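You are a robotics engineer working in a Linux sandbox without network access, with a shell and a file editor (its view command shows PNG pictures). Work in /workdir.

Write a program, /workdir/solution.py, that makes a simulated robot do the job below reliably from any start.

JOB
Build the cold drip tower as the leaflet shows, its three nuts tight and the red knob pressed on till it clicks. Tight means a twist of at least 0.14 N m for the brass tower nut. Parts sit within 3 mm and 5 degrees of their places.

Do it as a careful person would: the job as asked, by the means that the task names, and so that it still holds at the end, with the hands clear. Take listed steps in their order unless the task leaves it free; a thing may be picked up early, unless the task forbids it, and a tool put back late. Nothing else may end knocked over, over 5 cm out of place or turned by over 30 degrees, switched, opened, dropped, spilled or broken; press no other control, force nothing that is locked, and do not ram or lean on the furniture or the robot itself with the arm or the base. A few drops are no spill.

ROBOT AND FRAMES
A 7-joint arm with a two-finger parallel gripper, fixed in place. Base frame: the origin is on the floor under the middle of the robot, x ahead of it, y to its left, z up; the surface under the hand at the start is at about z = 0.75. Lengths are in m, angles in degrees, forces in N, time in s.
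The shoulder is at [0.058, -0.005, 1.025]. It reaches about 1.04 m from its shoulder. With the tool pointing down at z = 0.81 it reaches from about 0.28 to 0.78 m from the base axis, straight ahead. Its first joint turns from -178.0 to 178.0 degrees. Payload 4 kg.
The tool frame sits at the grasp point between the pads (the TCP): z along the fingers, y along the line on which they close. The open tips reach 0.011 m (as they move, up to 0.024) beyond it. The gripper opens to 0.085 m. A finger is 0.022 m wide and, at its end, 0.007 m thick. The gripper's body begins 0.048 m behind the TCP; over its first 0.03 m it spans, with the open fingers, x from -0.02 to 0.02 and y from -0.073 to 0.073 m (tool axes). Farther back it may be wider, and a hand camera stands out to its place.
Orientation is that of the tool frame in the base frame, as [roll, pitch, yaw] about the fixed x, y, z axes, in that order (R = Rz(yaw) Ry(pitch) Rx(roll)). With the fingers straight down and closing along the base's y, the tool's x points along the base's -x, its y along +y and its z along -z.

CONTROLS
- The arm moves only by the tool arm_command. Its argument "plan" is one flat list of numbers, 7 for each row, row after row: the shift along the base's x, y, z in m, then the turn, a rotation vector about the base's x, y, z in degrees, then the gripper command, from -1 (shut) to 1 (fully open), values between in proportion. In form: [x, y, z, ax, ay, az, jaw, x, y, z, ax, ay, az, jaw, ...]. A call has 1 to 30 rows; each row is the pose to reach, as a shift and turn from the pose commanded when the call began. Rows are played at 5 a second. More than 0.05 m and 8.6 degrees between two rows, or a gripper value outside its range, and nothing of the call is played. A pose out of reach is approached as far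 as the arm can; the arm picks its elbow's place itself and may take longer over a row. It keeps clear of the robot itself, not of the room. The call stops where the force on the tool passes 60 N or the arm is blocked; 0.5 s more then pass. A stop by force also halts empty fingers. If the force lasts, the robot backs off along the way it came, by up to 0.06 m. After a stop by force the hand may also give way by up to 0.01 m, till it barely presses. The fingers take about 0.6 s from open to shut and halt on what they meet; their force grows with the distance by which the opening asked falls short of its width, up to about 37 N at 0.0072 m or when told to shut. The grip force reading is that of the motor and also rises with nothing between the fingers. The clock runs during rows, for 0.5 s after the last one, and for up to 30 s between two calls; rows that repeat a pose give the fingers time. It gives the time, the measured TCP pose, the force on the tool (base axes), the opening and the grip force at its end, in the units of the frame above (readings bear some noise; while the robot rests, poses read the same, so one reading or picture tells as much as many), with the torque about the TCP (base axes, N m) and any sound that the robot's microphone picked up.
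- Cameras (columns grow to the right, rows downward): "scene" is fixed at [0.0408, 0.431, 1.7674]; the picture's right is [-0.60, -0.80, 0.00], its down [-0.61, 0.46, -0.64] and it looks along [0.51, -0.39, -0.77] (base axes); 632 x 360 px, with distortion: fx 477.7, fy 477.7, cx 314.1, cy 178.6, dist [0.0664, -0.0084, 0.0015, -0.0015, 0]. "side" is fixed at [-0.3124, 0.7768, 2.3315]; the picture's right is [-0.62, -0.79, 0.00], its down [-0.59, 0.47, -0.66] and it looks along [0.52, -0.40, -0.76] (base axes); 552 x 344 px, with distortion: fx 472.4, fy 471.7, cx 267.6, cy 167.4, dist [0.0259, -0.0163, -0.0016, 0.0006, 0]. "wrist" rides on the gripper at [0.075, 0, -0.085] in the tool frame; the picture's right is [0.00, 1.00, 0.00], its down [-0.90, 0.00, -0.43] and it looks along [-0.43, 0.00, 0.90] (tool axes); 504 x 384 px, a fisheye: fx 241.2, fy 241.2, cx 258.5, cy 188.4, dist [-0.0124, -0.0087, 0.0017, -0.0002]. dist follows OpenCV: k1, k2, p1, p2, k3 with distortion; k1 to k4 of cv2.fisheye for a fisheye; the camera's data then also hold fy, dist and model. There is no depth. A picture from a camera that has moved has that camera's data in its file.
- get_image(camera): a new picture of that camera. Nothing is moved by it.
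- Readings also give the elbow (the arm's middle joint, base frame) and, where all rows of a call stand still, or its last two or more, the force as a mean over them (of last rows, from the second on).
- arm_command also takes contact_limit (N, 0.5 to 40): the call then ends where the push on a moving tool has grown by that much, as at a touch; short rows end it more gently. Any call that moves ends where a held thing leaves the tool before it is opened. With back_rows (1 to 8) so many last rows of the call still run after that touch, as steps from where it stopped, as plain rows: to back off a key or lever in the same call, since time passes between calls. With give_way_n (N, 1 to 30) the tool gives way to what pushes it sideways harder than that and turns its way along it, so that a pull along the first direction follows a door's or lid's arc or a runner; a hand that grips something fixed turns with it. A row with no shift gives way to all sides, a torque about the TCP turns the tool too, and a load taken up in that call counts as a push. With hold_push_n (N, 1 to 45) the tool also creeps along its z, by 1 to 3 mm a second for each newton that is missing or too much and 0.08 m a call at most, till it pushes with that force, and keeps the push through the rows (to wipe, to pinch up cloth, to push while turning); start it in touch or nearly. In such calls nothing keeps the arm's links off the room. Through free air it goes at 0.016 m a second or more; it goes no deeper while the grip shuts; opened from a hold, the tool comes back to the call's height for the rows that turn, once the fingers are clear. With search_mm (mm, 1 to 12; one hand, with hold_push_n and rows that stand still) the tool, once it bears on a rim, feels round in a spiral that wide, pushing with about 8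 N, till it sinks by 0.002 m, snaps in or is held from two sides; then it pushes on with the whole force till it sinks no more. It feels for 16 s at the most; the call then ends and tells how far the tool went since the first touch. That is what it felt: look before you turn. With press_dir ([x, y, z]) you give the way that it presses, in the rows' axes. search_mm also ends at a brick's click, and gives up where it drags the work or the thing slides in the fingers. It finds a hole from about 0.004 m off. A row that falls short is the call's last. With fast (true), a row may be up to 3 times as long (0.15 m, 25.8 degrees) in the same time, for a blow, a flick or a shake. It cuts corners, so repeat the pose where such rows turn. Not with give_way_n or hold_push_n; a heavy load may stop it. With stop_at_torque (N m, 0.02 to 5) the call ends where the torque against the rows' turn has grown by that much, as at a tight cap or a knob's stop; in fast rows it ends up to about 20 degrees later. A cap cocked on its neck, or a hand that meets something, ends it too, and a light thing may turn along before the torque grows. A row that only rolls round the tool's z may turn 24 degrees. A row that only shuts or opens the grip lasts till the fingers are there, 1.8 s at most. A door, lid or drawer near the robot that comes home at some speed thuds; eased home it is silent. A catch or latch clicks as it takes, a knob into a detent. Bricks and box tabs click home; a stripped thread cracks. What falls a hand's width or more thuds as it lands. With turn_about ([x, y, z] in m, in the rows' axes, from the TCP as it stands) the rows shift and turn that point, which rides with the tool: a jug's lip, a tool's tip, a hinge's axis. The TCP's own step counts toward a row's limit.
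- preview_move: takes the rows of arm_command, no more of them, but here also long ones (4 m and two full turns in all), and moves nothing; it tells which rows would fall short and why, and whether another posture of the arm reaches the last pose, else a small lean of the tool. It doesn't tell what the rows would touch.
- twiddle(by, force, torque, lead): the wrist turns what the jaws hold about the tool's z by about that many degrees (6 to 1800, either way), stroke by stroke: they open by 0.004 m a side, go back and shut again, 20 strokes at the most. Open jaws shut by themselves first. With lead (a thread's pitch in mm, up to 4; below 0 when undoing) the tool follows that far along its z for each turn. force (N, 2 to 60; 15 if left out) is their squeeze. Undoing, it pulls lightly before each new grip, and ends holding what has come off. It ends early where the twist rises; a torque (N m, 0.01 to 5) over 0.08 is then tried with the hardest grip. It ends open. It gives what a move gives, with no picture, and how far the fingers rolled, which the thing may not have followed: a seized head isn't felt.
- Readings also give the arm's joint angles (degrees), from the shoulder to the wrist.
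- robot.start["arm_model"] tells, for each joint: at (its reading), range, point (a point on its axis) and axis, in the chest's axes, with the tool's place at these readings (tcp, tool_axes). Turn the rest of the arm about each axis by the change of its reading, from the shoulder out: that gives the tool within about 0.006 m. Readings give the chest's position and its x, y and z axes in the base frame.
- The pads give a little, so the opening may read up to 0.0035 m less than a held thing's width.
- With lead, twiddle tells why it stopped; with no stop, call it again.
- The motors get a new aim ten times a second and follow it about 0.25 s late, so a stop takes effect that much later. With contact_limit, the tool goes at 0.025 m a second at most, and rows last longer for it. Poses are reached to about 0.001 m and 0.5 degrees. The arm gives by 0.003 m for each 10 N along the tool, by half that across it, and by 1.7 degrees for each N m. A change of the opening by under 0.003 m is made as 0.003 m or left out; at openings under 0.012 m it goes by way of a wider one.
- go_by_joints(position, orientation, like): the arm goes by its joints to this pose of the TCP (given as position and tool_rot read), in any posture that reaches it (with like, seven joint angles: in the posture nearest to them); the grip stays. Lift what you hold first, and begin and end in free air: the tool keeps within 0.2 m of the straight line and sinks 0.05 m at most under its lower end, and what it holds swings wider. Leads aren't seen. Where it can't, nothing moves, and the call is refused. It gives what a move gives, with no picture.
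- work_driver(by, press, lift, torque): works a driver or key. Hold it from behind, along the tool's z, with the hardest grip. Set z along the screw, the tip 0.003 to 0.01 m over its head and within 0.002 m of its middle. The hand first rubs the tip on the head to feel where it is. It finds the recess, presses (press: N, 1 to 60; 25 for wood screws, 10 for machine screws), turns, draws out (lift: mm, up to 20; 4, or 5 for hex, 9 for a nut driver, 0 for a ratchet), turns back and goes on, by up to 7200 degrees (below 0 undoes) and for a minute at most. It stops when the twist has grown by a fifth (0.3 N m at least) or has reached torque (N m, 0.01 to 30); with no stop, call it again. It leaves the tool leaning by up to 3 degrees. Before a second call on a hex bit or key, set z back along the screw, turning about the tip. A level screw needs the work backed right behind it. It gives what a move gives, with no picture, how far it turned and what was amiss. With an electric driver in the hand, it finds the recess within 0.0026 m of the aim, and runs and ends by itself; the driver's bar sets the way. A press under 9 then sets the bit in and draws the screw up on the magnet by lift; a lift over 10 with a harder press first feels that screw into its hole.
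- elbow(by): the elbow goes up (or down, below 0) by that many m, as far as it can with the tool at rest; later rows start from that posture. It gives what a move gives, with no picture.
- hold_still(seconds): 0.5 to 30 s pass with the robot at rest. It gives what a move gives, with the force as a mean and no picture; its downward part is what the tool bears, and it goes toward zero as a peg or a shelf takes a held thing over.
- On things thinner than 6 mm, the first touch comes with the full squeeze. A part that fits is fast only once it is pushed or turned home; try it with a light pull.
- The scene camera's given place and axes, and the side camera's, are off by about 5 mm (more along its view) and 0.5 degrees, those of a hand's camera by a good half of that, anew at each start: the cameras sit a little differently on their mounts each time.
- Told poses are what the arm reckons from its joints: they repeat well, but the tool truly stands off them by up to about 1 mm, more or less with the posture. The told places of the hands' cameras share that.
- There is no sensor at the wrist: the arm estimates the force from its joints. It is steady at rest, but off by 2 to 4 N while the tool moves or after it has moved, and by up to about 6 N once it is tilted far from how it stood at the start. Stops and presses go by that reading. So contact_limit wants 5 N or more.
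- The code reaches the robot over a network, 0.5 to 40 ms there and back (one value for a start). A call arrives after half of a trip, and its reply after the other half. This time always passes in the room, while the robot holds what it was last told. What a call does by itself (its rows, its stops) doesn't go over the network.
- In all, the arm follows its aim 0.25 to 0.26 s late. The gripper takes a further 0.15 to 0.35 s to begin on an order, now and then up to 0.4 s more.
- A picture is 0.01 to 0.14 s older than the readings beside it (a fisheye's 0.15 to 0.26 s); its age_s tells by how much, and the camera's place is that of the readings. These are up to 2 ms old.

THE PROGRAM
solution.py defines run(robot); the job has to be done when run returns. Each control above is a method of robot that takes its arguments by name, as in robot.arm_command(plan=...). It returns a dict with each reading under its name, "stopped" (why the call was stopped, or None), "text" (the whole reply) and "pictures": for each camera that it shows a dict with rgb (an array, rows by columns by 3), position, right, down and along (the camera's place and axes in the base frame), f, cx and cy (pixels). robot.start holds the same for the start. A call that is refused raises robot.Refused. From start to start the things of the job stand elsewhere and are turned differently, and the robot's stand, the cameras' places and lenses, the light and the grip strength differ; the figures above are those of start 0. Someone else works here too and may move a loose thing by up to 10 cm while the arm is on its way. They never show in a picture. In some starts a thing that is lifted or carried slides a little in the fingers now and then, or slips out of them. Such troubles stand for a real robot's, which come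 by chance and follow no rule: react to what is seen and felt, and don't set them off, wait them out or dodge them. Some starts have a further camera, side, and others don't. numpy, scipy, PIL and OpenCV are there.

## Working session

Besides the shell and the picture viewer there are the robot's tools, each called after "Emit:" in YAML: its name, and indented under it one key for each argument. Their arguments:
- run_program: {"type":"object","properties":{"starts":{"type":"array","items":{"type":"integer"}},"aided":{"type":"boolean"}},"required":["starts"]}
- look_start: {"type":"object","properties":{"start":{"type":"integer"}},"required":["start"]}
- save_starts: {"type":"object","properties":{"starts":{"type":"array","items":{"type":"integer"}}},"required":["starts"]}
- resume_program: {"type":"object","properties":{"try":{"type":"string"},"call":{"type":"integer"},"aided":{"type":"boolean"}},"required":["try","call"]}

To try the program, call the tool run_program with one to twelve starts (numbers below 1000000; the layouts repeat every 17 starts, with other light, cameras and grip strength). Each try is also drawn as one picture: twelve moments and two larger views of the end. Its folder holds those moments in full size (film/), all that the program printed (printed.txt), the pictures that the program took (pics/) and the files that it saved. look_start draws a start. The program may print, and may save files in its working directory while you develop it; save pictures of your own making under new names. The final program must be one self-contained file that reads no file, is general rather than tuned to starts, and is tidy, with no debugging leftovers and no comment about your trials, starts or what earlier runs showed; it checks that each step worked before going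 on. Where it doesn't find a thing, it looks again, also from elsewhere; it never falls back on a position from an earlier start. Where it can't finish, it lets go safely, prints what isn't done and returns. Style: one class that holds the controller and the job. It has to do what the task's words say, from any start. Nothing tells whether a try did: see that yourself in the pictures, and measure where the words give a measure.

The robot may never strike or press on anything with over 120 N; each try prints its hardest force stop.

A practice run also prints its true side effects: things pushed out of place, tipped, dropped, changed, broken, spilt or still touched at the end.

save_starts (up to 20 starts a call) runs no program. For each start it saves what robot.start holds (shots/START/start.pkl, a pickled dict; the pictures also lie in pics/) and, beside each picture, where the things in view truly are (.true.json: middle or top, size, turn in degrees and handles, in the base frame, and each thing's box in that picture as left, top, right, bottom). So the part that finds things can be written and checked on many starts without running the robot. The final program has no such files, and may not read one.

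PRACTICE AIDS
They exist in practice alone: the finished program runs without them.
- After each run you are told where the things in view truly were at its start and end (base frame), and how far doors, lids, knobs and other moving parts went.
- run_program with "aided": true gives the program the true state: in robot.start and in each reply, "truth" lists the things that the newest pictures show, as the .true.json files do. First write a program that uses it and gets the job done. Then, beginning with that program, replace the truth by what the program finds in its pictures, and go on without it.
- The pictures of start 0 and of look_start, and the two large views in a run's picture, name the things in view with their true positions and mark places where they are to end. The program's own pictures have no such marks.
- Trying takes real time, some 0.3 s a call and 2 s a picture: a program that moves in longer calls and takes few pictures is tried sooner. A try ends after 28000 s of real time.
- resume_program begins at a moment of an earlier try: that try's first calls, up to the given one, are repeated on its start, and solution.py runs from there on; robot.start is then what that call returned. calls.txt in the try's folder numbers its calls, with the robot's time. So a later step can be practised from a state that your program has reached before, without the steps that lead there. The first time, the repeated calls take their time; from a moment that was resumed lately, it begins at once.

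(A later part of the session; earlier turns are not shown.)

```bash
cd /workdir && cat src/00_head.py src/05_picture.py src/10_parts.py
```

```text
"""Builds the cold drip tower of the leaflet, guided by the wrist camera and by touch.

Lengths are in m and angles in degrees, except joint angles, which are in radians.
"""
import contextlib
import itertools
from types import SimpleNamespace as Record

import cv2
import numpy as np
from scipy.spatial.transform import Rotation

MM = 0.001
UP = np.array([0.0, 0.0, 1.0])
TABLE = 0.75
FULL_WIDTH = 0.085
HAND_LENGTH = 0.31


def unit(v):
    return v / (np.linalg.norm(v, axis=-1, keepdims=True) + 1e-12)


def level(angle):
    """Horizontal unit vectors at these compass angles."""
    a = np.radians(angle)
    return np.stack([np.cos(a), np.sin(a), 0 * a], -1)


def bearing(v):
    return np.degrees(np.arctan2(v[..., 1], v[..., 0]))


def span(v):
    """Horizontal length."""
    return np.hypot(v[..., 0], v[..., 1])


def wrap(angle, period=360.0):
    return (angle + period / 2) % period - period / 2


def turn(vector):
    return Rotation.from_rotvec(vector, degrees=True).as_matrix()


def turn_between(R0, R1):
    return Rotation.from_matrix(R1 @ np.swapaxes(R0, -1, -2)).as_rotvec(degrees=True)


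def squared(R, like):
    """The axes R, tipped a little so that their z runs like that of the others."""
    return turn(np.degrees(np.cross(R[:, 2], like[:, 2]))) @ R


def aim(heading, lean):
    """Tool axes with the camera on the heading's side and the fingers leaning that way."""
    heading, lean = np.broadcast_arrays(np.asarray(heading, float), np.radians(lean)[...])
    z = level(heading) * np.sin(lean)[..., None] - UP * np.cos(lean)[..., None]
    y = level(heading - 90)
    return np.stack([np.cross(y, z), y, z], -1)


def at_height(p, z):
    return np.array([p[0], p[1], z])


def balls(corner, opposite, radius):
    """Spheres (x, y, z, radius) that fill a box."""
    axes = []
    for low, high in np.sort([corner, opposite], 0).T:
        room = max(high - low - 2 * radius, 0)
        axes.append((low + high - room) / 2 + np.linspace(0, room, int(np.ceil(room / radius / 1.3)) + 1))
    return np.array([(*c, radius) for c in itertools.product(*axes)])


def link(start, end, half_depth, radius):
    """Spheres that fill a finger link running between two (y, z) points of the tool frame."""
    count = int(np.ceil(np.linalg.norm(np.subtract(end, start)) / radius / 1.3)) + 1
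    across = balls((-half_depth, 0, 0), (half_depth, 0, 0), radius)[:, 0]
    return np.array([(x, y, z, radius) for y, z in np.linspace(start, end, count) for x in across])


def tip_reach(width):
    """How far the fingertips stand beyond the TCP at this opening."""
    return np.sqrt(0.05715 ** 2 - (width / 2 - 0.0049) ** 2) - 0.032


def hand_shape(width):
    """The hand at this opening as spheres in the tool frame."""
    half, tip = width / 2 / MM, tip_reach(width) / MM
    knee = (half + 26, tip - 48)
    root = (np.interp(half, [0, 9.5, 31], [57, 60, 64]), np.interp(half, [0, 9.5, 31, 42.5], [-66, -72, -85, -92]))
    finger = np.vstack([
        balls((-11, half, tip - 38), (11, half + 7, tip), 3.5),
        link((half + 9, tip - 23), (half + 9, tip - 38), 11, 4.5),
        link((half + 8, tip - 46), knee, 13.5, 6.5),
        link(knee, root, 13.5, 6.5),
        link(root, (34, -92), 13.5, 7),
        link((half + 8, tip - 52), (13, -84), 19.5, 6)])
    body = np.vstack([
        balls((-20, -22, -49), (20, 22, -80), 8),
        balls((-30, -42, -80), (30, 42, -106), 13),
        balls((-55, -16, -86), (-30, 16, -122), 7),
        balls((33, -45, -150), (72, 45, -172), 11),
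        [(82, y, -101, 16) for y in (-4, 4)],
        [(x, y, z, 8) for x, z in np.linspace((37, -123), (72, -108), 5) for y in (-6, 6)],
        [(0, 0, z, 38.5) for z in range(-122, -240, -16)],
        [(0, 0, z, 48) for z in range(-250, -340, -22)]])
    return np.vstack([finger, finger * [1, -1, 1, 1], body]) * MM

def remounted(view, mount):
    """The same view from a camera that is shifted and turned by this much, in its own axes."""
    return Record(**{**vars(view), "eye": view.eye + view.R @ mount[:3], "R": view.R @ turn(mount[3:])})


def project(view, points):
    x, y, z = np.moveaxis((points - view.eye) @ view.R, -1, 0)
    off_axis = np.hypot(x, y) + 1e-12
    angle = np.minimum(np.arctan2(off_axis, z), 1.5)
    scale = angle * np.polyval([*view.dist[::-1], 1], angle ** 2) / off_axis
    return np.stack([x * scale, y * scale], -1) * view.f + view.centre


def lookup(image, pixels, method=cv2.INTER_LINEAR):
    """Values of an image at a two-dimensional array of pixel places; zero outside it."""
    return cv2.remap(image, pixels.astype(np.float32), None, method)


def edge_field(image, clear):
    """Cosine and sine of twice the edge normal's angle, fading to zero where there is no edge."""
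    dx, dy = cv2.Scharr(image, -1, 1, 0) / 32, cv2.Scharr(image, -1, 0, 1) / 32
    xx, yy, xy = (dx * dx).sum(2), (dy * dy).sum(2), (dx * dy).sum(2)
    grain = np.median((xx + yy)[clear]) if clear.any() else 0
    return np.dstack([xx - yy, 2 * xy]) * (clear / (xx + yy + 4 * grain + 3))[..., None].astype(np.float32)


def nearest_edges(view, pixels, normals, reach):
    """How far along its normal each pixel is from a marked edge, and whether there is one in reach."""
    steps = np.arange(-reach - 1.25, reach + 1.3, 0.25)
    profile = lookup(view.image, pixels[:, None] + steps[:, None] * normals[:, None], cv2.INTER_CUBIC)
    slope = np.linalg.norm(profile[:, 6:] - profile[:, :-6], axis=2)
    before, here, after, steps = slope[:, :-2], slope[:, 1:-1], slope[:, 2:], steps[4:-4]
    merit = np.where((here >= before) & (here > after), np.sqrt(here) * np.exp(-(steps / reach) ** 2), 0)
    best = np.arange(len(pixels)), merit.argmax(1)
    fraction = (before - after)[best] / np.minimum(before - 2 * here + after, -1e-6)[best] / 2
    return steps[best[1]] + 0.25 * fraction, np.where(merit[best] > 0, np.clip(here[best] / 12 - 0.4, 0, 1), 0)


def trace(view, outline, p, R):
    """For a stack of poses: an outline's points, their pixels and normals, and which face the camera."""
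    points, along, facing = (outline[:, i:i + 3] @ np.swapaxes(R, 1, 2) for i in (0, 3, 6))
    points, girth = points + p[:, None], outline[:, 9:]
    side = np.cross(along, view.eye - points)
    ratio = np.minimum(np.abs(girth) / np.linalg.norm(side, axis=2, keepdims=True), 1)
    points = points + np.abs(girth) * ratio * np.cross(unit(side), along) + girth * np.sqrt(1 - ratio ** 2) * unit(side)
    pixels = project(view, points)
    normals = unit(project(view, points + 0.1 * MM * along) - pixels)[..., ::-1] * [1, -1]
    return points, pixels, normals, ((facing * unit(view.eye - points)).sum(2) > -0.02) & (ratio[..., 0] < 0.6)


def circle(radius, z, centre=(0, 0), angles=None, solid=False):
    """Outline rows (point, tangent, facing, girth) of a level circle; sizes in mm.

    A circle low on a solid part shows only on the side that faces the camera."""
    if angles is None:
        angles = np.linspace(0, 360, int(np.clip(2.4 * radius, 14, 60)), endpoint=False)
    out = level(np.asarray(angles, float))
    return np.hstack([(radius * out + (*centre, z)) * MM, np.cross(UP, out), out * solid, 0 * out[:, :1]])


def border(corners, z, solid=False):
    """Outline rows along the sides of a level polygon whose corners run anticlockwise; sizes in mm."""
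    corners = np.array([(*corner, z) for corner in corners]) * MM
    return np.array([(*point, *unit(end - start), *np.cross(unit(end - start), UP) * solid, 0)
                     for start, end in zip(corners, np.roll(corners, -1, 0))
                     for point in np.linspace(start, end, int(span(end - start) / 0.003))[2:-2]])


def wall(radius, low, high, centre=(0, 0), spacing=6):
    """Outline rows of the two flanks of an upright cylinder; sizes in mm."""
    heights = np.linspace(low, high, int((high - low) / spacing) + 2)
    return np.array([(*centre, z, *UP / MM, 0, 0, 0, girth) for z in heights for girth in (-radius, radius)]) * MM


def faced(outline, way):
    """An outline that shows only from a part's top (1) or foot (-1), or from that side as well."""
    return outline + np.r_[np.zeros(6), way * UP, 0]


def drum(radius, low, high):
    """The outline of a cylinder as it shows from any side: its flanks, lower rim and upper rim; sizes in mm."""
    flanks = wall(radius, low + 1, high - 1, spacing=np.clip((high - low) / 25, 1.2, 3))
    return [flanks, faced(circle(radius, low, solid=True), -1), faced(circle(radius, high, solid=True), 1)]


def turned(outline, R):
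    return np.hstack([outline[:, i:i + 3] @ R.T for i in (0, 3, 6)] + [outline[:, 9:]])


def tilt_of(thing):
    """The angle by which a thing is off upright."""
    return np.degrees(np.arctan2(span(thing.R[:, 2]), thing.R[2, 2]))


def lies(thing):
    return bool(tilt_of(thing) > 35 and thing.kind.flanks)


def own_outline(thing):
    return np.vstack(thing.kind.flanks) if lies(thing) else thing.kind.outline


def joint_outline(group):
    """The outline of several things together, about the first one's foot."""
    return np.vstack([turned(own_outline(thing), thing.R) + [*thing.p - group[0].p, *[0] * 7] for thing in group])


def displace(group, motion):
    """Shifts several things together and turns them about the first one's foot."""
    pivot, R = group[0].p, turn(motion[3:])
    for thing in group:
        thing.p, thing.R = pivot + R @ (thing.p - pivot) + motion[:3], R @ thing.R


def middle_of(thing):
    return thing.p + thing.R[:, 2] * thing.kind.height / 2


def columns_of(thing):
    """A thing, standing or not, as upright cylinders (x, y, radius, top)."""
    (x, y, radius, top), slant, columns = thing.kind.solids.T, span(thing.R[:, 2]), []
    for share in np.linspace(1, 0, 1 + lies(thing) + int(slant * thing.kind.height / 0.008)):
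        spots = thing.p + np.c_[x, y, top * share] @ thing.R.T
        columns.append(np.c_[spots[:, :2], radius, spots[:, 2] + radius * slant])
    return np.vstack(columns)


def floor_of(thing):
    """The height of a thing's lowest point."""
    rims = np.vstack(thing.kind.flanks or [circle(thing.kind.radius / MM, 0)])
    return thing.p[2] + (rims[:, :3] @ thing.R[2]).min()


def spheres_of(kind):
    """A part as spheres about its foot."""
    found = []
    for x, y, radius, top in kind.solids:
        size = min(radius, 0.006)
        for z in np.linspace(size, max(top - size, size), int(top / size / 1.6) + 1):
            for ring in np.arange(radius - size, -MM, -1.6 * size):
                angles = np.linspace(0, 360, int(5 * ring / size) + 2)[1:]
                found += [(*centre, size) for centre in (x, y, z) + ring * level(angles)]
    return np.array(found)


ROD_CIRCLE = 0.062
LEAST_MERIT, CLOSE_MERIT, FALLEN_MERIT, SURE_MERIT = 0.25, 0.35, 0.4, 0.55
THIRDS = np.array([0.0, 120.0, 240.0])
ROD_SPOTS = ROD_CIRCLE / MM * level(THIRDS)[:, :2]


def kind(name, count, solids, outline, rings=(), face=None, tint=None, grip=(0, 0, 0), least_merit=LEAST_MERIT, **more):
    """A kind of part; sizes in mm, from the middle of its foot.

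    solids: upright cylinders (x, y, radius, top) that contain it. outline: the edges that it shows.
    rings: the circles (radius, height) by which it is first found. face: points that show its tint.
    grip: the width between the pads, their height, and how far the fingertips reach past that.
    least_merit: how well it must match to count as found."""
    solids = np.array(solids, float) * MM
    width, grip_height, grip_depth = np.array(grip) * MM
    return Record(**{
        "name": name, "count": count, "solids": solids, "outline": np.vstack(outline), "rings": np.array(rings) * MM,
        "face": face, "tint": tint, "width": width, "grip_height": grip_height, "grip_depth": grip_depth,
        "height": solids[:, 3].max(), "radius": (span(solids) + solids[:, 2]).max(), "stands_at": TABLE,
        "glass": False, "three_armed": False, "turns": np.arange(0, 360, 5.0),
        "tint_spread": (0.28, 0.12, 0.14), "least_merit": least_merit, "flanks": [], "tilts": (), **more})


def may_topple(part, tilts, holds, flanks):
    """Adds to a kind the tilts at which it can lie, the heights at which it is then held, and its outline so.

    One that cannot be stood up at once is first laid on its side; a flat one is set on its edge, and tips upright."""
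    part.tilts, part.holds, part.flanks = tilts, np.array(holds) * MM, flanks
    part.halfway = min((*tilts, 65), key=lambda tilt: abs(tilt - 90))


def thing_at(part, p, R=np.eye(3), stray=False):
    """A thing of this kind; a stray one has been found after a fall."""
    return Record(kind=part, p=p, R=R, placed=False, stray=stray, merit=0)


def shelf_outline():
    arm = np.vstack([
        circle(44, 12, angles=np.arange(26, 95, 5.2)), circle(3.7, 12, (62, 0)),
        circle(13, 12, (62, 0), np.arange(-75, 76, 15)),
        [np.r_[np.array([x, side * (19.2 - x / 10), 12]) * MM, unit(np.array([10, -side, 0])), 0, 0, 0, 0]
         for x in (47, 52, 57) for side in (-1, 1)]])
    return [circle(24.3, 12)] + [turned(arm, turn(UP * angle)) for angle in THIRDS]


BASE = kind("base", 1, [(0, 0, 80, 16), (0, 0, 38, 22)] + [(*spot, 3, 254) for spot in ROD_SPOTS],
            [circle(79.4, 15), circle(33.1, 20.7), circle(38.1, 20.7)]
            + [row for spot in ROD_SPOTS for row in (wall(2.75, 30, 251, spot, 9), circle(2.35, 254, spot))],
            [(79.4, 15), (33.1, 20), (38.1, 20)], three_armed=True)
SHELF = kind("shelf", 2, [(0, 0, 44, 12)] + [(*spot * k, 13.5, 12) for spot in ROD_SPOTS for k in (0.75, 1)],
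             shelf_outline(), [(24.3, 12), (44, 12)], grip=(20, 10, 7), least_merit=0.5, three_armed=True, turns=THIRDS)
PILLAR = kind("pillar", 6, [(0, 0, 9, 100)],
              [circle(8.8, 100), circle(3.4, 100), wall(8.7, 10, 95, spacing=9), circle(8.7, 0, solid=True)],
              [(8.8, 100), (3.4, 100)], grip=(17.5, 88, 14), least_merit=0.36, stands_at=TABLE + 0.01)
CARAFE = kind("carafe", 1, [(0, 0, 31.7, 62), (0, 0, 26, 70)],
              [circle(25.9, 70), circle(23.2, 70), circle(31.9, 51), circle(31.9, 38)],
              [(25.9, 70), (31.9, 51), (31.9, 38)], circle(31.5, 44), (-0.33, 0.13, 0.03), (63, 50, 14), glass=True)
FUNNEL = kind("funnel", 1, [(0, 0, 28, 17)], [circle(28.1, 17)],
              [(28.1, 17)], circle(20, 15), (-0.16, 0.7, 0.47), (56, 14.7, 6), 0.4)
DISH = kind("dish", 1, [(0, 0, 30.5, 14.5)], [circle(30.5, 14.5)],
            [(30.5, 14.5)], circle(14, 6), (0.5, 0.14, 0.04), (60, 11, 7), 0.45)
LID = kind("lid", 1, [(0, 0, 31, 16)], [circle(31.1, 16), circle(3.9, 16)],
           [(31.1, 16), (3.9, 16)], circle(18, 16), (-0.1, 0.31, 0.24), (63, 13, 5), 0.38)
AMBER = kind("amber glass", 1, [(0, 0, 28, 62)], [circle(28, 62), circle(25.2, 62), circle(28, 14), wall(28, 20, 56)],
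             [(28, 62), (28, 14)], circle(15, 30), (-0.28, 0.29, 0.4), (55, 50, 12), glass=True)
BLUE = kind("blue glass", 1, [(0, 0, 31.9, 78)],
            [circle(31.9, 78), circle(29, 78), circle(31.6, 14), wall(31.6, 20, 72), circle(7.9, 19.6)],
            [(31.6, 78), (31.6, 14)], circle(18, 40), (-0.13, -0.17, -0.3), (63.5, 64, 12), 0.15, glass=True)
FILTER = kind("filter", 1, [(0, 0, 19.5, 4), (0, 0, 5.6, 54)],
              [circle(19.4, 4), circle(5.4, 54, angles=np.arange(0, 360, 12)), wall(1.8, 14, 42, spacing=4)],
              [(19.4, 4), (5.4, 54)], circle(12, 4), (0.08, 0.08, -0.05), (11.5, 50, 7))
NUT = kind("nut", 3, [(0, 0, 10.5, 14.8)], [circle(10.5, 14.8), circle(3.2, 14.8), wall(10.5, 6, 12)],
           [(10.5, 12)], circle(6.8, 14.8), (0, 0.2, 0.42), (21, 11.5, 8), 0.32, tint_spread=(0.28, 0.12, 0.3))
KNOB = kind("knob", 1, [(0, 0, 9.6, 14)], [circle(9.3, 14), circle(9.6, 0.5, solid=True), wall(9.6, 3, 10)],
            [(9.4, 12)], circle(4.5, 14), (-0.12, 0.62, 0.39), (19.3, 11.5, 8), 0.32)
NEEDLE = kind("needle", 1, [(0, 0, 3.5, 100), (0, 0, 6.5, 32)],
              [circle(3.3, 100), wall(3.4, 42, 97, spacing=5), circle(6.3, 30)],
              [], wall(0, 45, 95), (-0.55, 0.06, 0.38), (7, 92, 8), 0.15, stands_at=TABLE + 0.012)
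RACK_CORNERS = [(-70, -45), (120, -45), (120, 45), (-70, 45)]
RACK = kind("rack", 1, [(x, y, 27, 10) for x in range(-50, 101, 25) for y in (-25, 25)]
            + [(x, y, 5, 35) for x in (-50, 0, 50) for y in (-26, 26)] + [(98, 0, 12, 28)],
            [border(RACK_CORNERS, 10), border(RACK_CORNERS, 0, solid=True), circle(11, 26, (98, 0))])
ROD = kind("rod", 3, [(0, 0, 3, 254)], [wall(2.75, 30, 251)], grip=(6, 50, 16), turns=np.zeros(1))
LOOKALIKES = [[SHELF], [CARAFE, FUNNEL, DISH, LID, AMBER, BLUE], [FILTER, NUT, KNOB]]
ON_THE_TABLE = sum(LOOKALIKES, [])
NEEDLE_SPOT = 0.098

may_topple(PILLAR, (90,), (55, 70, 88), drum(8.7, 0, 100))
may_topple(CARAFE, (90,), (40, 50), drum(31.9, 38, 51) + drum(31.7, 0, 60)[:2] + [circle(25.9, 70)])
may_topple(AMBER, (90,), (40, 50), drum(28, 14, 62) + drum(23, 0, 14)[:2])
may_topple(BLUE, (90,), (50, 64), drum(31.7, 20, 78) + drum(23, 0, 20)[:2])
may_topple(FUNNEL, (180,), (0, 2, 4), drum(28, 7, 17) + drum(22.3, 0, 7)[1:2] + [circle(3.4, 0)])
may_topple(DISH, (180,), (-2, 0, 2), drum(30.3, 3, 14.5) + [circle(2.6, 0)] * 3)
may_topple(LID, (180,), (-1, 1, 3), drum(31.1, 6, 16) + drum(28.3, 0, 6)[1:2] + [circle(6.3, 0)])
may_topple(FILTER, (105,), (48,), drum(19.2, 0, 3.5)[1:] + drum(1.6, 20, 41)[:1] + drum(5.5, 42, 54))
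may_topple(NEEDLE, (92,), (55, 72, 92), drum(3.3, 34, 100) + drum(6, 17, 33) + drum(3, 2, 16)[:2])
may_topple(KNOB, (90, 180), (10, 7, 4), drum(9.6, 0, 14) + [faced(circle(4.1, 0), -1)] * 3)
may_topple(NUT, (51, 90, 180), (11, 8, 5), drum(10.5, 5, 14.8) + [
    faced(circle(3.2, 14.8), 1), *(faced(rows, -1) for rows in (circle(3.2, 0), *drum(6.5, 0, 5)[:2]))])


def step(part, on, seat, entry, leans, rod=None, offsets=(0,)):
    """A step of the leaflet: the part, what centres it, the height of its foot when home and when it first
    meets the tower, the hand's leans that suit it, and which rod it goes on, counted from the farthest."""
    return Record(kind=part, on=on, seat=TABLE + seat * MM, entry=TABLE + entry * MM, leans=leans, rod=rod,
                  offsets=np.array(offsets) * MM)


STEPS = [
    step(CARAFE, BASE, 16, 23, (-5, 0, -10, 5), offsets=(0, 4, -4)),
    step(FUNNEL, CARAFE, 79, 86, (-5, 0, -10, 5), offsets=(0, 4, -4)),
    *[step(PILLAR, BASE, 16, 254, (58, 64, 52, 70), rod) for rod in range(3)],
    step(SHELF, BASE, 116, 254, (0, 5, -5, 10, -10)),
    step(AMBER, SHELF, 114, 128, (0, 5, -5, 10), offsets=(0, 4, -4)),
    step(FILTER, AMBER, 118, 176, (0, 4, -4)),
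    step(DISH, AMBER, 173, 176, (0, 8, 15)),
    *[step(PILLAR, BASE, 128, 254, (25, 35, 45), rod) for rod in range(3)],
    step(SHELF, BASE, 228, 254, (15, 10, 20, 25)),
    *[step(NUT, BASE, 245.5, 254, (0,), rod) for rod in range(3)],
    step(BLUE, SHELF, 220, 240, (10, 0, 20, 30)),
    step(NEEDLE, BLUE, 224, 240, (0, 8, 15, 25)),
    step(LID, BLUE, 292.3, 298, (10, 0, 20)),
    step(KNOB, NEEDLE, 314.4, 324, (0, 8, 15))]

ON_TABLE = np.diag([3 * MM, 3 * MM, 0, 0, 0, 3])[[0, 1, 5]]
SHELF_PLAY = ([4 * MM, 0, 0, 0, 0, 0], 5), ([0, 4 * MM, 0, 0, 0, 0], 5), ([0, 0, 0, 0, 0, 14], 10)
ANY_WAY = np.diag([2 * MM, 2 * MM, 2 * MM, 2, 2, 2])
FALL_RANGE, LEAST_CHANGE, SWEEP_REACH = 0.5, 0.08, 45
LEANING_DOUBT, UPTURNED_ALLOWANCE = 0.1, 0.1
MOUNT_DOUBT = np.diag([3 * MM, 3 * MM, 7 * MM, 0.4, 0.4, 0.4])
OPPONENTS = np.array([[1 / 3, 1, 0.5], [1 / 3, -1, 0.5], [1 / 3, 0, -1]])
ARM_ROOM = 0.56
FARTHEST_ROD, BASE_DISTANCE = 0.645, 0.56
NUT_HOME, NUT_TORQUE, NUT_PITCH, NUT_LEAST_TURN = TABLE + 0.24, 0.2, 1.0, 1400
KNOB_HOME = TABLE + 0.3096
LEAST_AGILITY = 0.035
ROUTE_HEIGHTS = [(0, 0), (0.95, 0), (0, 0.95), (0.95, 0.95), (1.12, 0), (0, 1.12), (1.12, 0.95), (0.95, 1.12),
                 (1.12, 1.12), (1.2, 1.2), (1.27, 1.27)]
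LEAST_GAP = 2 * MM
HOPS = np.vstack([1.5 * level(np.arange(0, 720, 120) + [0, 0, 0, 60, 60, 60]), 3 * level(np.arange(12) * 150.0)]) * MM
SIGHT_LINE = np.array([(75 * k, 0, -85 * k, 7) for k in np.linspace(0.25, 1, 10)]) * MM
PICK_SPARE, PLACE_SPARE, ROD_SPARE = 16 * MM, 8 * MM, 25 * MM
CELL = 2 * MM
MAP = np.stack(np.meshgrid(np.arange(-0.4, 1.1, CELL), np.arange(-1.05, 1.05, CELL), [0.0]), -1)[:, :, 0]
PATCH = np.stack(np.meshgrid(*[np.arange(-45, 46) * CELL] * 2, [0.0]), -1)[:, :, 0]


def cell_of(points):
    return (points[..., :2] - MAP[0, 0, :2]) / CELL


def match_ring(edges, radius):
    """For each cell of the map, how well the edges run along a circle round it."""
    band, angle = np.exp(-((span(PATCH) - radius) / CELL / 0.8) ** 2), np.radians(2 * bearing(PATCH))
    return sum(cv2.filter2D(edges[..., k], -1, band * wave / band.sum())
               for k, wave in enumerate((np.cos(angle), np.sin(angle))))


def resting(part, spot, floor, tilt, heading):
    """A part that rests on a floor with its middle over a spot, tilted towards this heading."""
    thing = thing_at(part, np.zeros(3), turn(UP * heading) @ turn([0, tilt, 0]), stray=True)
    thing.p = at_height(spot - middle_of(thing), floor - floor_of(thing))
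    return thing


def place(p, R, rise, entry=None, support=None, around=(), slack=0.0):
    """A pose for a part's foot, with a free way this high over it.

    entry: the height at which it first meets something. around: the things that it goes into.
    slack: how far short of it the part may be let go."""
    return Record(p=p, R=R, rise=rise, entry=p[2] if entry is None else entry, support=support, around=list(around),
                  slack=slack)


def grips_from_side(thing, spot):
    """Ways to take a part that lies to a spot, with the fingertips just clear of the floor at both ends."""
    part, grips = thing.kind, []
    ends = [(thing, 0), (thing_at(part, spot.p, spot.R), spot.slack)]
    halfway = (tilt_of(thing) + tilt_of(spot)) / 2
    for more, (rank, height) in itertools.product(range(-40, 41, 10), enumerate(part.holds)):
        R, depth = aim(0, halfway + more), 12 * MM
        for end, slack in ends:
            lean = np.radians(tilt_of(end) - halfway - more)
            room = end.p[2] + height * end.R[2, 2] - floor_of(end) + slack - 2.5 * MM
            depth = min(depth, (room - 0.011 * abs(np.sin(lean))) / max(np.cos(lean), 0.1))
        if depth > -4 * MM:
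            p = UP * height - R[:, 2] * (tip_reach(part.width) - depth)
            grips.append(Record(p=p, R=R, cost=(0.5 * rank + 0.03 * abs(more)) * MM - depth))
    return grips


def grips_for(part, leans, offsets=(0,)):
    """Ways to hold a part, as TCP poses in its own frame.

    A shelf is held by its ring, and a rod with the pads facing the way that it is to be dragged."""
    spots = [(np.zeros(3), 0, 0)]
    if part is SHELF:
        spots = [(0.034 * level(60 + off), 60 + off + side, 0.1 * abs(off))
                 for off in range(-18, 19, 6) for side in (90, -90)]
    if part is ROD:
        spots = [(np.zeros(3), side + off, 0.1 * abs(off)) for off in range(-50, 51, 10) for side in (90, -90)]
    grips = []
    for (rank, lean), offset, (spot, heading, cost) in itertools.product(enumerate(leans), offsets, spots):
        R = aim(heading, lean)
        height = max(part.grip_height, 3 * MM - part.grip_depth * R[2, 2] + 0.011 * abs(R[2, 0]))
        p = spot + UP * height - R @ [offset, 0, tip_reach(part.width) - part.grip_depth]
        grips.append(Record(p=p, R=R, cost=(cost + 0.5 * rank) * MM + 0.2 * abs(offset)))
    return grips
```

```bash
cd /workdir && cat src/20_arm.py
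```

```text
class TowerBuilder:
    """The controller of arm and camera, and the job."""

    def __init__(self, robot):
        self.robot = robot
        self.now = robot.start
        self.jaw = 1.0
        self.things, self.decoys, self.overviews, self.before = [], [], [], []
        self.base = self.rack = self.rods = self.held = self.upset = self.grip = self.traced = self.line = None
        self.surveys, self.drags, self.sounds = 0, 0, ""
        self.mishaps, self.faults = (RuntimeError, ValueError, robot.Refused), []
        self.bare = self.top = self.first = None
        self.room = np.float32(ARM_ROOM - span(MAP))
        self.mount = np.zeros(6)
        model, chest = self.now["arm_model"], np.array(self.now["chest axes"]).T
        self.zero = np.radians(model["at"])
        self.limits = np.radians(model["range"])
        self.pivots = np.array(model["point"]) @ chest.T + self.now["chest position"]
        self.axes = unit(np.array(model["axis"]) @ chest.T)
        self.tool_at_zero = chest @ model["tcp"] + self.now["chest position"], chest @ np.array(model["tool_axes"]).T
        self.shoulder = at_height(self.pivots[0], self.pivots[1][2])

    # ------------------------------------------------------------------ readings and plain moves

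    @property
    def p(self):
        return np.array(self.now["position"])

    @property
    def R(self):
        return Rotation.from_euler("xyz", self.now["tool_rot"], degrees=True).as_matrix()

    @property
    def q(self):
        return np.radians(self.now["joint angles"])

    @property
    def width(self):
        return float(np.clip(self.now["opening"], 0, FULL_WIDTH))

    @property
    def force(self):
        return np.array(self.now["ft_force"])

    def take(self, reply):
        """Notes the readings of a reply; what is held moves with the tool."""
        self.now = reply
        self.sounds += str(reply.get("heard", ""))
        if self.held:
            self.held.R = self.R @ self.grip.R.T
            self.held.p = self.p - self.held.R @ self.grip.p

    def play(self, rows, **options):
        """Runs rows of shift and turn with the present grip; tells whether they all ran."""
        plan = [float(v) for row in rows for v in (*row, self.jaw)]
        self.take(self.robot.arm_command(plan=plan, **options))
        why = self.now["stopped"] or ""
        if "passed its limit" in why or "left the tool" in why:
            raise RuntimeError(why)
        return not why and "out of reach" not in self.now["text"]

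    def shift(self, by, twist=(0, 0, 0), step=0.03, **options):
        """Moves the tool in a straight line; tells whether it got there."""
        whole = np.concatenate([by, twist])
        count = int(max(1, np.ceil(np.linalg.norm(by) / step), np.ceil(np.linalg.norm(twist) / 6)))
        for done in range(0, count, 30):
            if not self.play([whole * (i + 1) / count for i in range(min(30, count - done))], **options):
                return False
        return True

    def move(self, p, R=None, **options):
        return self.shift(p - self.p, np.zeros(3) if R is None else turn_between(self.R, R), **options)

    def set_jaws(self, width):
        self.jaw = float(np.clip(2 * width / FULL_WIDTH - 1, -1, 1))
        self.play([np.zeros(6)] * 2)

    def rest(self):
        self.take(self.robot.hold_still(seconds=0.5))

    # ------------------------------------------------------------------ kinematics and clearance

    def forward(self, q):
        """TCP, tool axes, joint points and joint axes for a stack of postures."""
        R, t = np.tile(np.eye(3), (len(q), 1, 1)), np.zeros((len(q), 3))
        points, axes = [], []
        for pivot, axis, angle in zip(self.pivots, self.axes, (q - self.zero).T):
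            points.append(R @ pivot + t)
            axes.append(R @ axis)
            cross = np.cross(np.eye(3), axis)
            sin, cos = np.sin(angle)[:, None, None], np.cos(angle)[:, None, None]
            R = R @ (np.eye(3) + sin * cross + (1 - cos) * (cross @ cross))
            t = points[-1] - R @ pivot
        return R @ self.tool_at_zero[0] + t, R @ self.tool_at_zero[1], np.stack(points, 1), np.stack(axes, 1)

    def elbow_up(self, p, R):
        """Rough postures for a stack of poses, with the arm in one upright plane."""
        upper, fore = np.linalg.norm(self.pivots[[3, 5]] - self.pivots[[1, 3]], axis=1)
        wrist = p - HAND_LENGTH * R[:, :, 2] - self.shoulder
        far = np.clip(np.linalg.norm(wrist, axis=1), 0.2, upper + fore - 0.002)
        q = np.zeros((len(p), 7))
        q[:, 0] = np.arctan2(wrist[:, 1], wrist[:, 0])
        q[:, 1] = np.arctan2(span(wrist), wrist[:, 2])
        q[:, 1] -= np.arccos((upper ** 2 + far ** 2 - fore ** 2) / (2 * upper * far))
        q[:, 3] = np.arccos((far ** 2 - upper ** 2 - fore ** 2) / (2 * upper * fore))
        rest = Rotation.from_euler("ZY", np.c_[q[:, 0], q[:, 1] + q[:, 3]]).inv().as_matrix() @ (R * [-1, -1, 1])
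        q[:, 4] = -np.arctan(rest[:, 1, 2] / (rest[:, 0, 2] + 1e-9))
        q[:, 5] = np.arctan2(rest[:, 0, 2] * np.cos(q[:, 4]) - rest[:, 1, 2] * np.sin(q[:, 4]), rest[:, 2, 2])
        rest = Rotation.from_euler("ZY", np.c_[-q[:, 4], q[:, 5]]).inv().as_matrix() @ rest
        q[:, 6] = -np.arctan2(rest[:, 1, 0], rest[:, 0, 0])
        flipped = wrap(q * [1, 1, 1, 1, 1, -1, 1] + [0, 0, 0, 0, np.pi, 0, np.pi], 2 * np.pi)
        nearer = np.linalg.norm(flipped - self.q, axis=1) < np.linalg.norm(q - self.q, axis=1)
        fits = np.all(np.abs(flipped[:, [4, 6]]) < np.radians([135, 155]), 1)
        return np.where((fits & (nearer | (np.abs(q[:, 6]) > np.radians(165))))[:, None], flipped, q)

    @staticmethod
    def jacobian(tcp, points, axes):
        return np.concatenate([np.cross(axes, tcp[:, None] - points), 0.3 * axes], 2)

    def agility(self, q):
        """How far a stack of postures is from those in which the tool cannot go every way."""
        tcp, _, points, axes = self.forward(q)
        return np.linalg.svd(self.jacobian(tcp, points, axes), compute_uv=False)[:, -1]

    def inverse(self, p, R, q=None):
        """Postures for a stack of poses, followed up from q if given, and which of them are usable."""
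        q = self.elbow_up(p, R) if q is None else q
        for _ in range(8):
            tcp, axes_now, points, axes = self.forward(q)
            error = np.hstack([p - tcp, 0.3 * np.radians(turn_between(axes_now, R))])
            J = self.jacobian(tcp, points, axes)
            step = (J @ np.linalg.solve(np.swapaxes(J, 1, 2) @ J + 1e-4 * np.eye(6), error[..., None]))[..., 0]
            q = q + step * np.minimum(1, 0.3 / (np.abs(step).max(1, keepdims=True) + 1e-9))
        spare = np.degrees(np.minimum(q - self.limits[:, 0], self.limits[:, 1] - q))
        usable = (np.linalg.norm(error, axis=1) < 0.5 * MM) & np.all(spare > [5, 5, 5, 4, 6, 3, 6], 1)
        return q, usable & (q[:, 3] > np.radians(14)) & (span(points[:, 5] - self.shoulder) > 0.2)

    def columns(self, skip=()):
        """Everything that stands about, as upright cylinders (x, y, radius, top)."""
        standing = [thing for thing in self.things if not any(thing is other for other in (*skip, self.held))]
        return np.vstack([np.zeros((0, 4))] + [columns_of(thing) for thing in standing])

    def clearance(self, q, spheres, columns, landing=False):
        """Least distance from spheres in the tool frame, and from the forearm, to the surroundings.

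        For the end of a way straight down (landing), what stays wholly under the hand does not count."""
        tcp, R, joints, _ = self.forward(q)
        forearm = joints[:, [3]] + np.linspace(0, 1, 8)[:, None] * (joints[:, [5]] - joints[:, [3]])
        centres = np.float32(np.concatenate([tcp[:, None] + spheres[:, :3] @ np.swapaxes(R, 1, 2), forearm], 1))
        radii = np.float32(np.concatenate([spheres[:, 3], np.full(8, 0.055)]))
        lowest = (centres[..., 2] - radii).min(1)
        gap = np.where(landing & (lowest > TABLE + LEAST_GAP), 1, lowest - TABLE)
        gap = np.minimum(gap, (lookup(self.room, cell_of(centres)) - radii).min(1))
        for x, y, radius, top in np.float32(columns):
            near = (lowest < top + (0.5 * MM if landing else 0.05)) & (span(tcp - (x, y, 0)) < 0.45)
            out = np.hypot(centres[near, :, 0] - x, centres[near, :, 1] - y) - radius
            over = centres[near, :, 2] - top
            apart = np.where((out > 0) & (over > 0), np.hypot(out, over), np.maximum(out, over))
            gap[near] = np.minimum(gap[near], (apart - radii).min(1))
        return gap

    def load_shape(self):
        """The hand as it is, with what it holds."""
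        spheres = hand_shape(self.width)
        if self.held:
            load = spheres_of(self.held.kind)
            load[:, :3] = (load[:, :3] - self.grip.p) @ self.grip.R
            spheres = np.vstack([spheres, load])
        return spheres

    def climb(self, q, height, sidestep=np.zeros(3)):
        """Postures that lead from q straight up to this height, drawn in only as far as the reach asks."""
        p, R = (v[0] for v in self.forward(q[None])[:2])
        route = [q]
        for z in np.linspace(p[2], height, int(np.ceil((height - p[2]) / 0.04)) + 1)[1:] if height > p[2] else ():
            wrist = at_height(p, z) + sidestep * min((z - p[2]) / 0.1, 1) - HAND_LENGTH * R[:, 2] - self.shoulder
            distance = np.clip(span(wrist), 0.23, np.sqrt(max(0.725 ** 2 - wrist[2] ** 2, 0.08)))
            goal = self.shoulder + at_height(wrist * distance / span(wrist), wrist[2]) + HAND_LENGTH * R[:, 2]
            route.append(self.within_limits(self.inverse(goal[None], R[None], route[-1][None])[0][0]))
        return route

    def within_limits(self, q):
        return np.clip(q, self.limits[:, 0] + 0.03, self.limits[:, 1] - 0.03)

    @staticmethod
    def filled_in(route, pitch):
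        legs = [np.linspace(a, b, int(np.abs(b - a).max() / pitch) + 2)[1:] for a, b in zip(route, route[1:])]
        return np.vstack([route[0], *legs])

    def route_margin(self, route, spheres, columns):
        """By how much a route of postures keeps more distance than is wanted, at its worst place."""
        path = self.filled_in(route, 0.04)
        gap, tcp = self.clearance(path, spheres, columns), self.forward(path)[0]
        from_ends = [min(0.6 * gap[end], gap[end] - MM) + 0.04 * np.abs(path - path[end]).max(1) for end in (0, -1)]
        wanted = np.minimum(0.025, np.minimum(*from_ends))
        agility = self.agility(path)
        stiff = agility.min() - min(LEAST_AGILITY, *agility[[0, -1]]) * 0.7
        return min((gap - wanted).min(), span(tcp - self.shoulder).min() - 0.2, 0.3 * stiff)

    def routes(self, goal):
        """Routes to a posture, the plainest first: over the top, then also with sidesteps or the arm drawn in."""
        chance = np.random.default_rng(0)
        for attempt, (first, second) in itertools.product(range(16), ROUTE_HEIGHTS):
            sidesteps = chance.normal(0, 0.07, (2, 3)) * [1, 1, 0] * (attempt % 4 > 1)
            up, down = self.climb(self.q, first, sidesteps[0]), self.climb(goal, second, sidesteps[1])
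            drawn_in = (up[-1] + down[-1]) / 2 + chance.normal([0, -0.2, 0, 0.4, 0, 0, 0], [0.4, 0.3, 0, 0.3, 0, 0, 0])
            yield up + [self.within_limits(drawn_in)] * (attempt % 2) + down[::-1]

    def travel(self, goal):
        """Goes to a posture, over or round whatever stands in the way."""
        spheres, columns, best = self.load_shape(), self.columns(), (-1, None)
        for route in self.routes(goal):
            best = max(best, (self.route_margin(route, spheres, columns), route), key=lambda entry: entry[0])
            if best[0] >= 0:
                break
        if best[0] < -0.012:
            raise RuntimeError("there is no free way for the arm")
        self.follow(best[1], spheres, columns)

    def follow(self, route, spheres, columns):
        """Takes the tool along a route; where the arm has room, its elbow is brought back to the route too."""
        path = self.filled_in(route, 0.01)
        tcp, R = self.forward(path)[:2]
        pace = np.maximum(np.linalg.norm(np.diff(tcp, axis=0), axis=1) / 0.035,
                          np.linalg.norm(turn_between(R[:-1], R[1:]), axis=1) / 6)
        rows = np.append(np.flatnonzero(np.diff(np.cumsum(pace) // 1)), len(path) - 1)
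        for part in np.array_split(rows, len(rows) // 18 + 1):
            self.play(np.hstack([tcp[part] - self.p, turn_between(self.R, R[part])]))
            if self.now["stopped"]:
                raise RuntimeError("the arm was stopped on its way: %s" % self.now["stopped"])
            wanted = path[part[-1]]
            elbows = self.forward(np.array([self.q, wanted]))[2][:, 3]
            off, askew = np.linalg.norm([self.p - tcp[part[-1]], turn_between(self.R, R[part[-1]])], axis=1)
            astray = off > 0.01 or askew > 4
            if astray or np.linalg.norm(elbows[0] - elbows[1]) > 0.09:
                has_room = self.clearance(np.linspace(self.q, wanted, 12), spheres, columns).min() > 0.02
                if not (has_room and self.go_by_joints(wanted)) and astray:
                    raise RuntimeError("the arm could not follow its way")

    def go_by_joints(self, q):
        tcp, R = (v[0] for v in self.forward(q[None])[:2])
        try:
            self.take(self.robot.go_by_joints(
                position=tcp.tolist(), orientation=Rotation.from_matrix(R).as_euler("xyz", degrees=True).tolist(),
                like=np.degrees(q).tolist()))
        except self.robot.Refused:
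            return False
        return True
```

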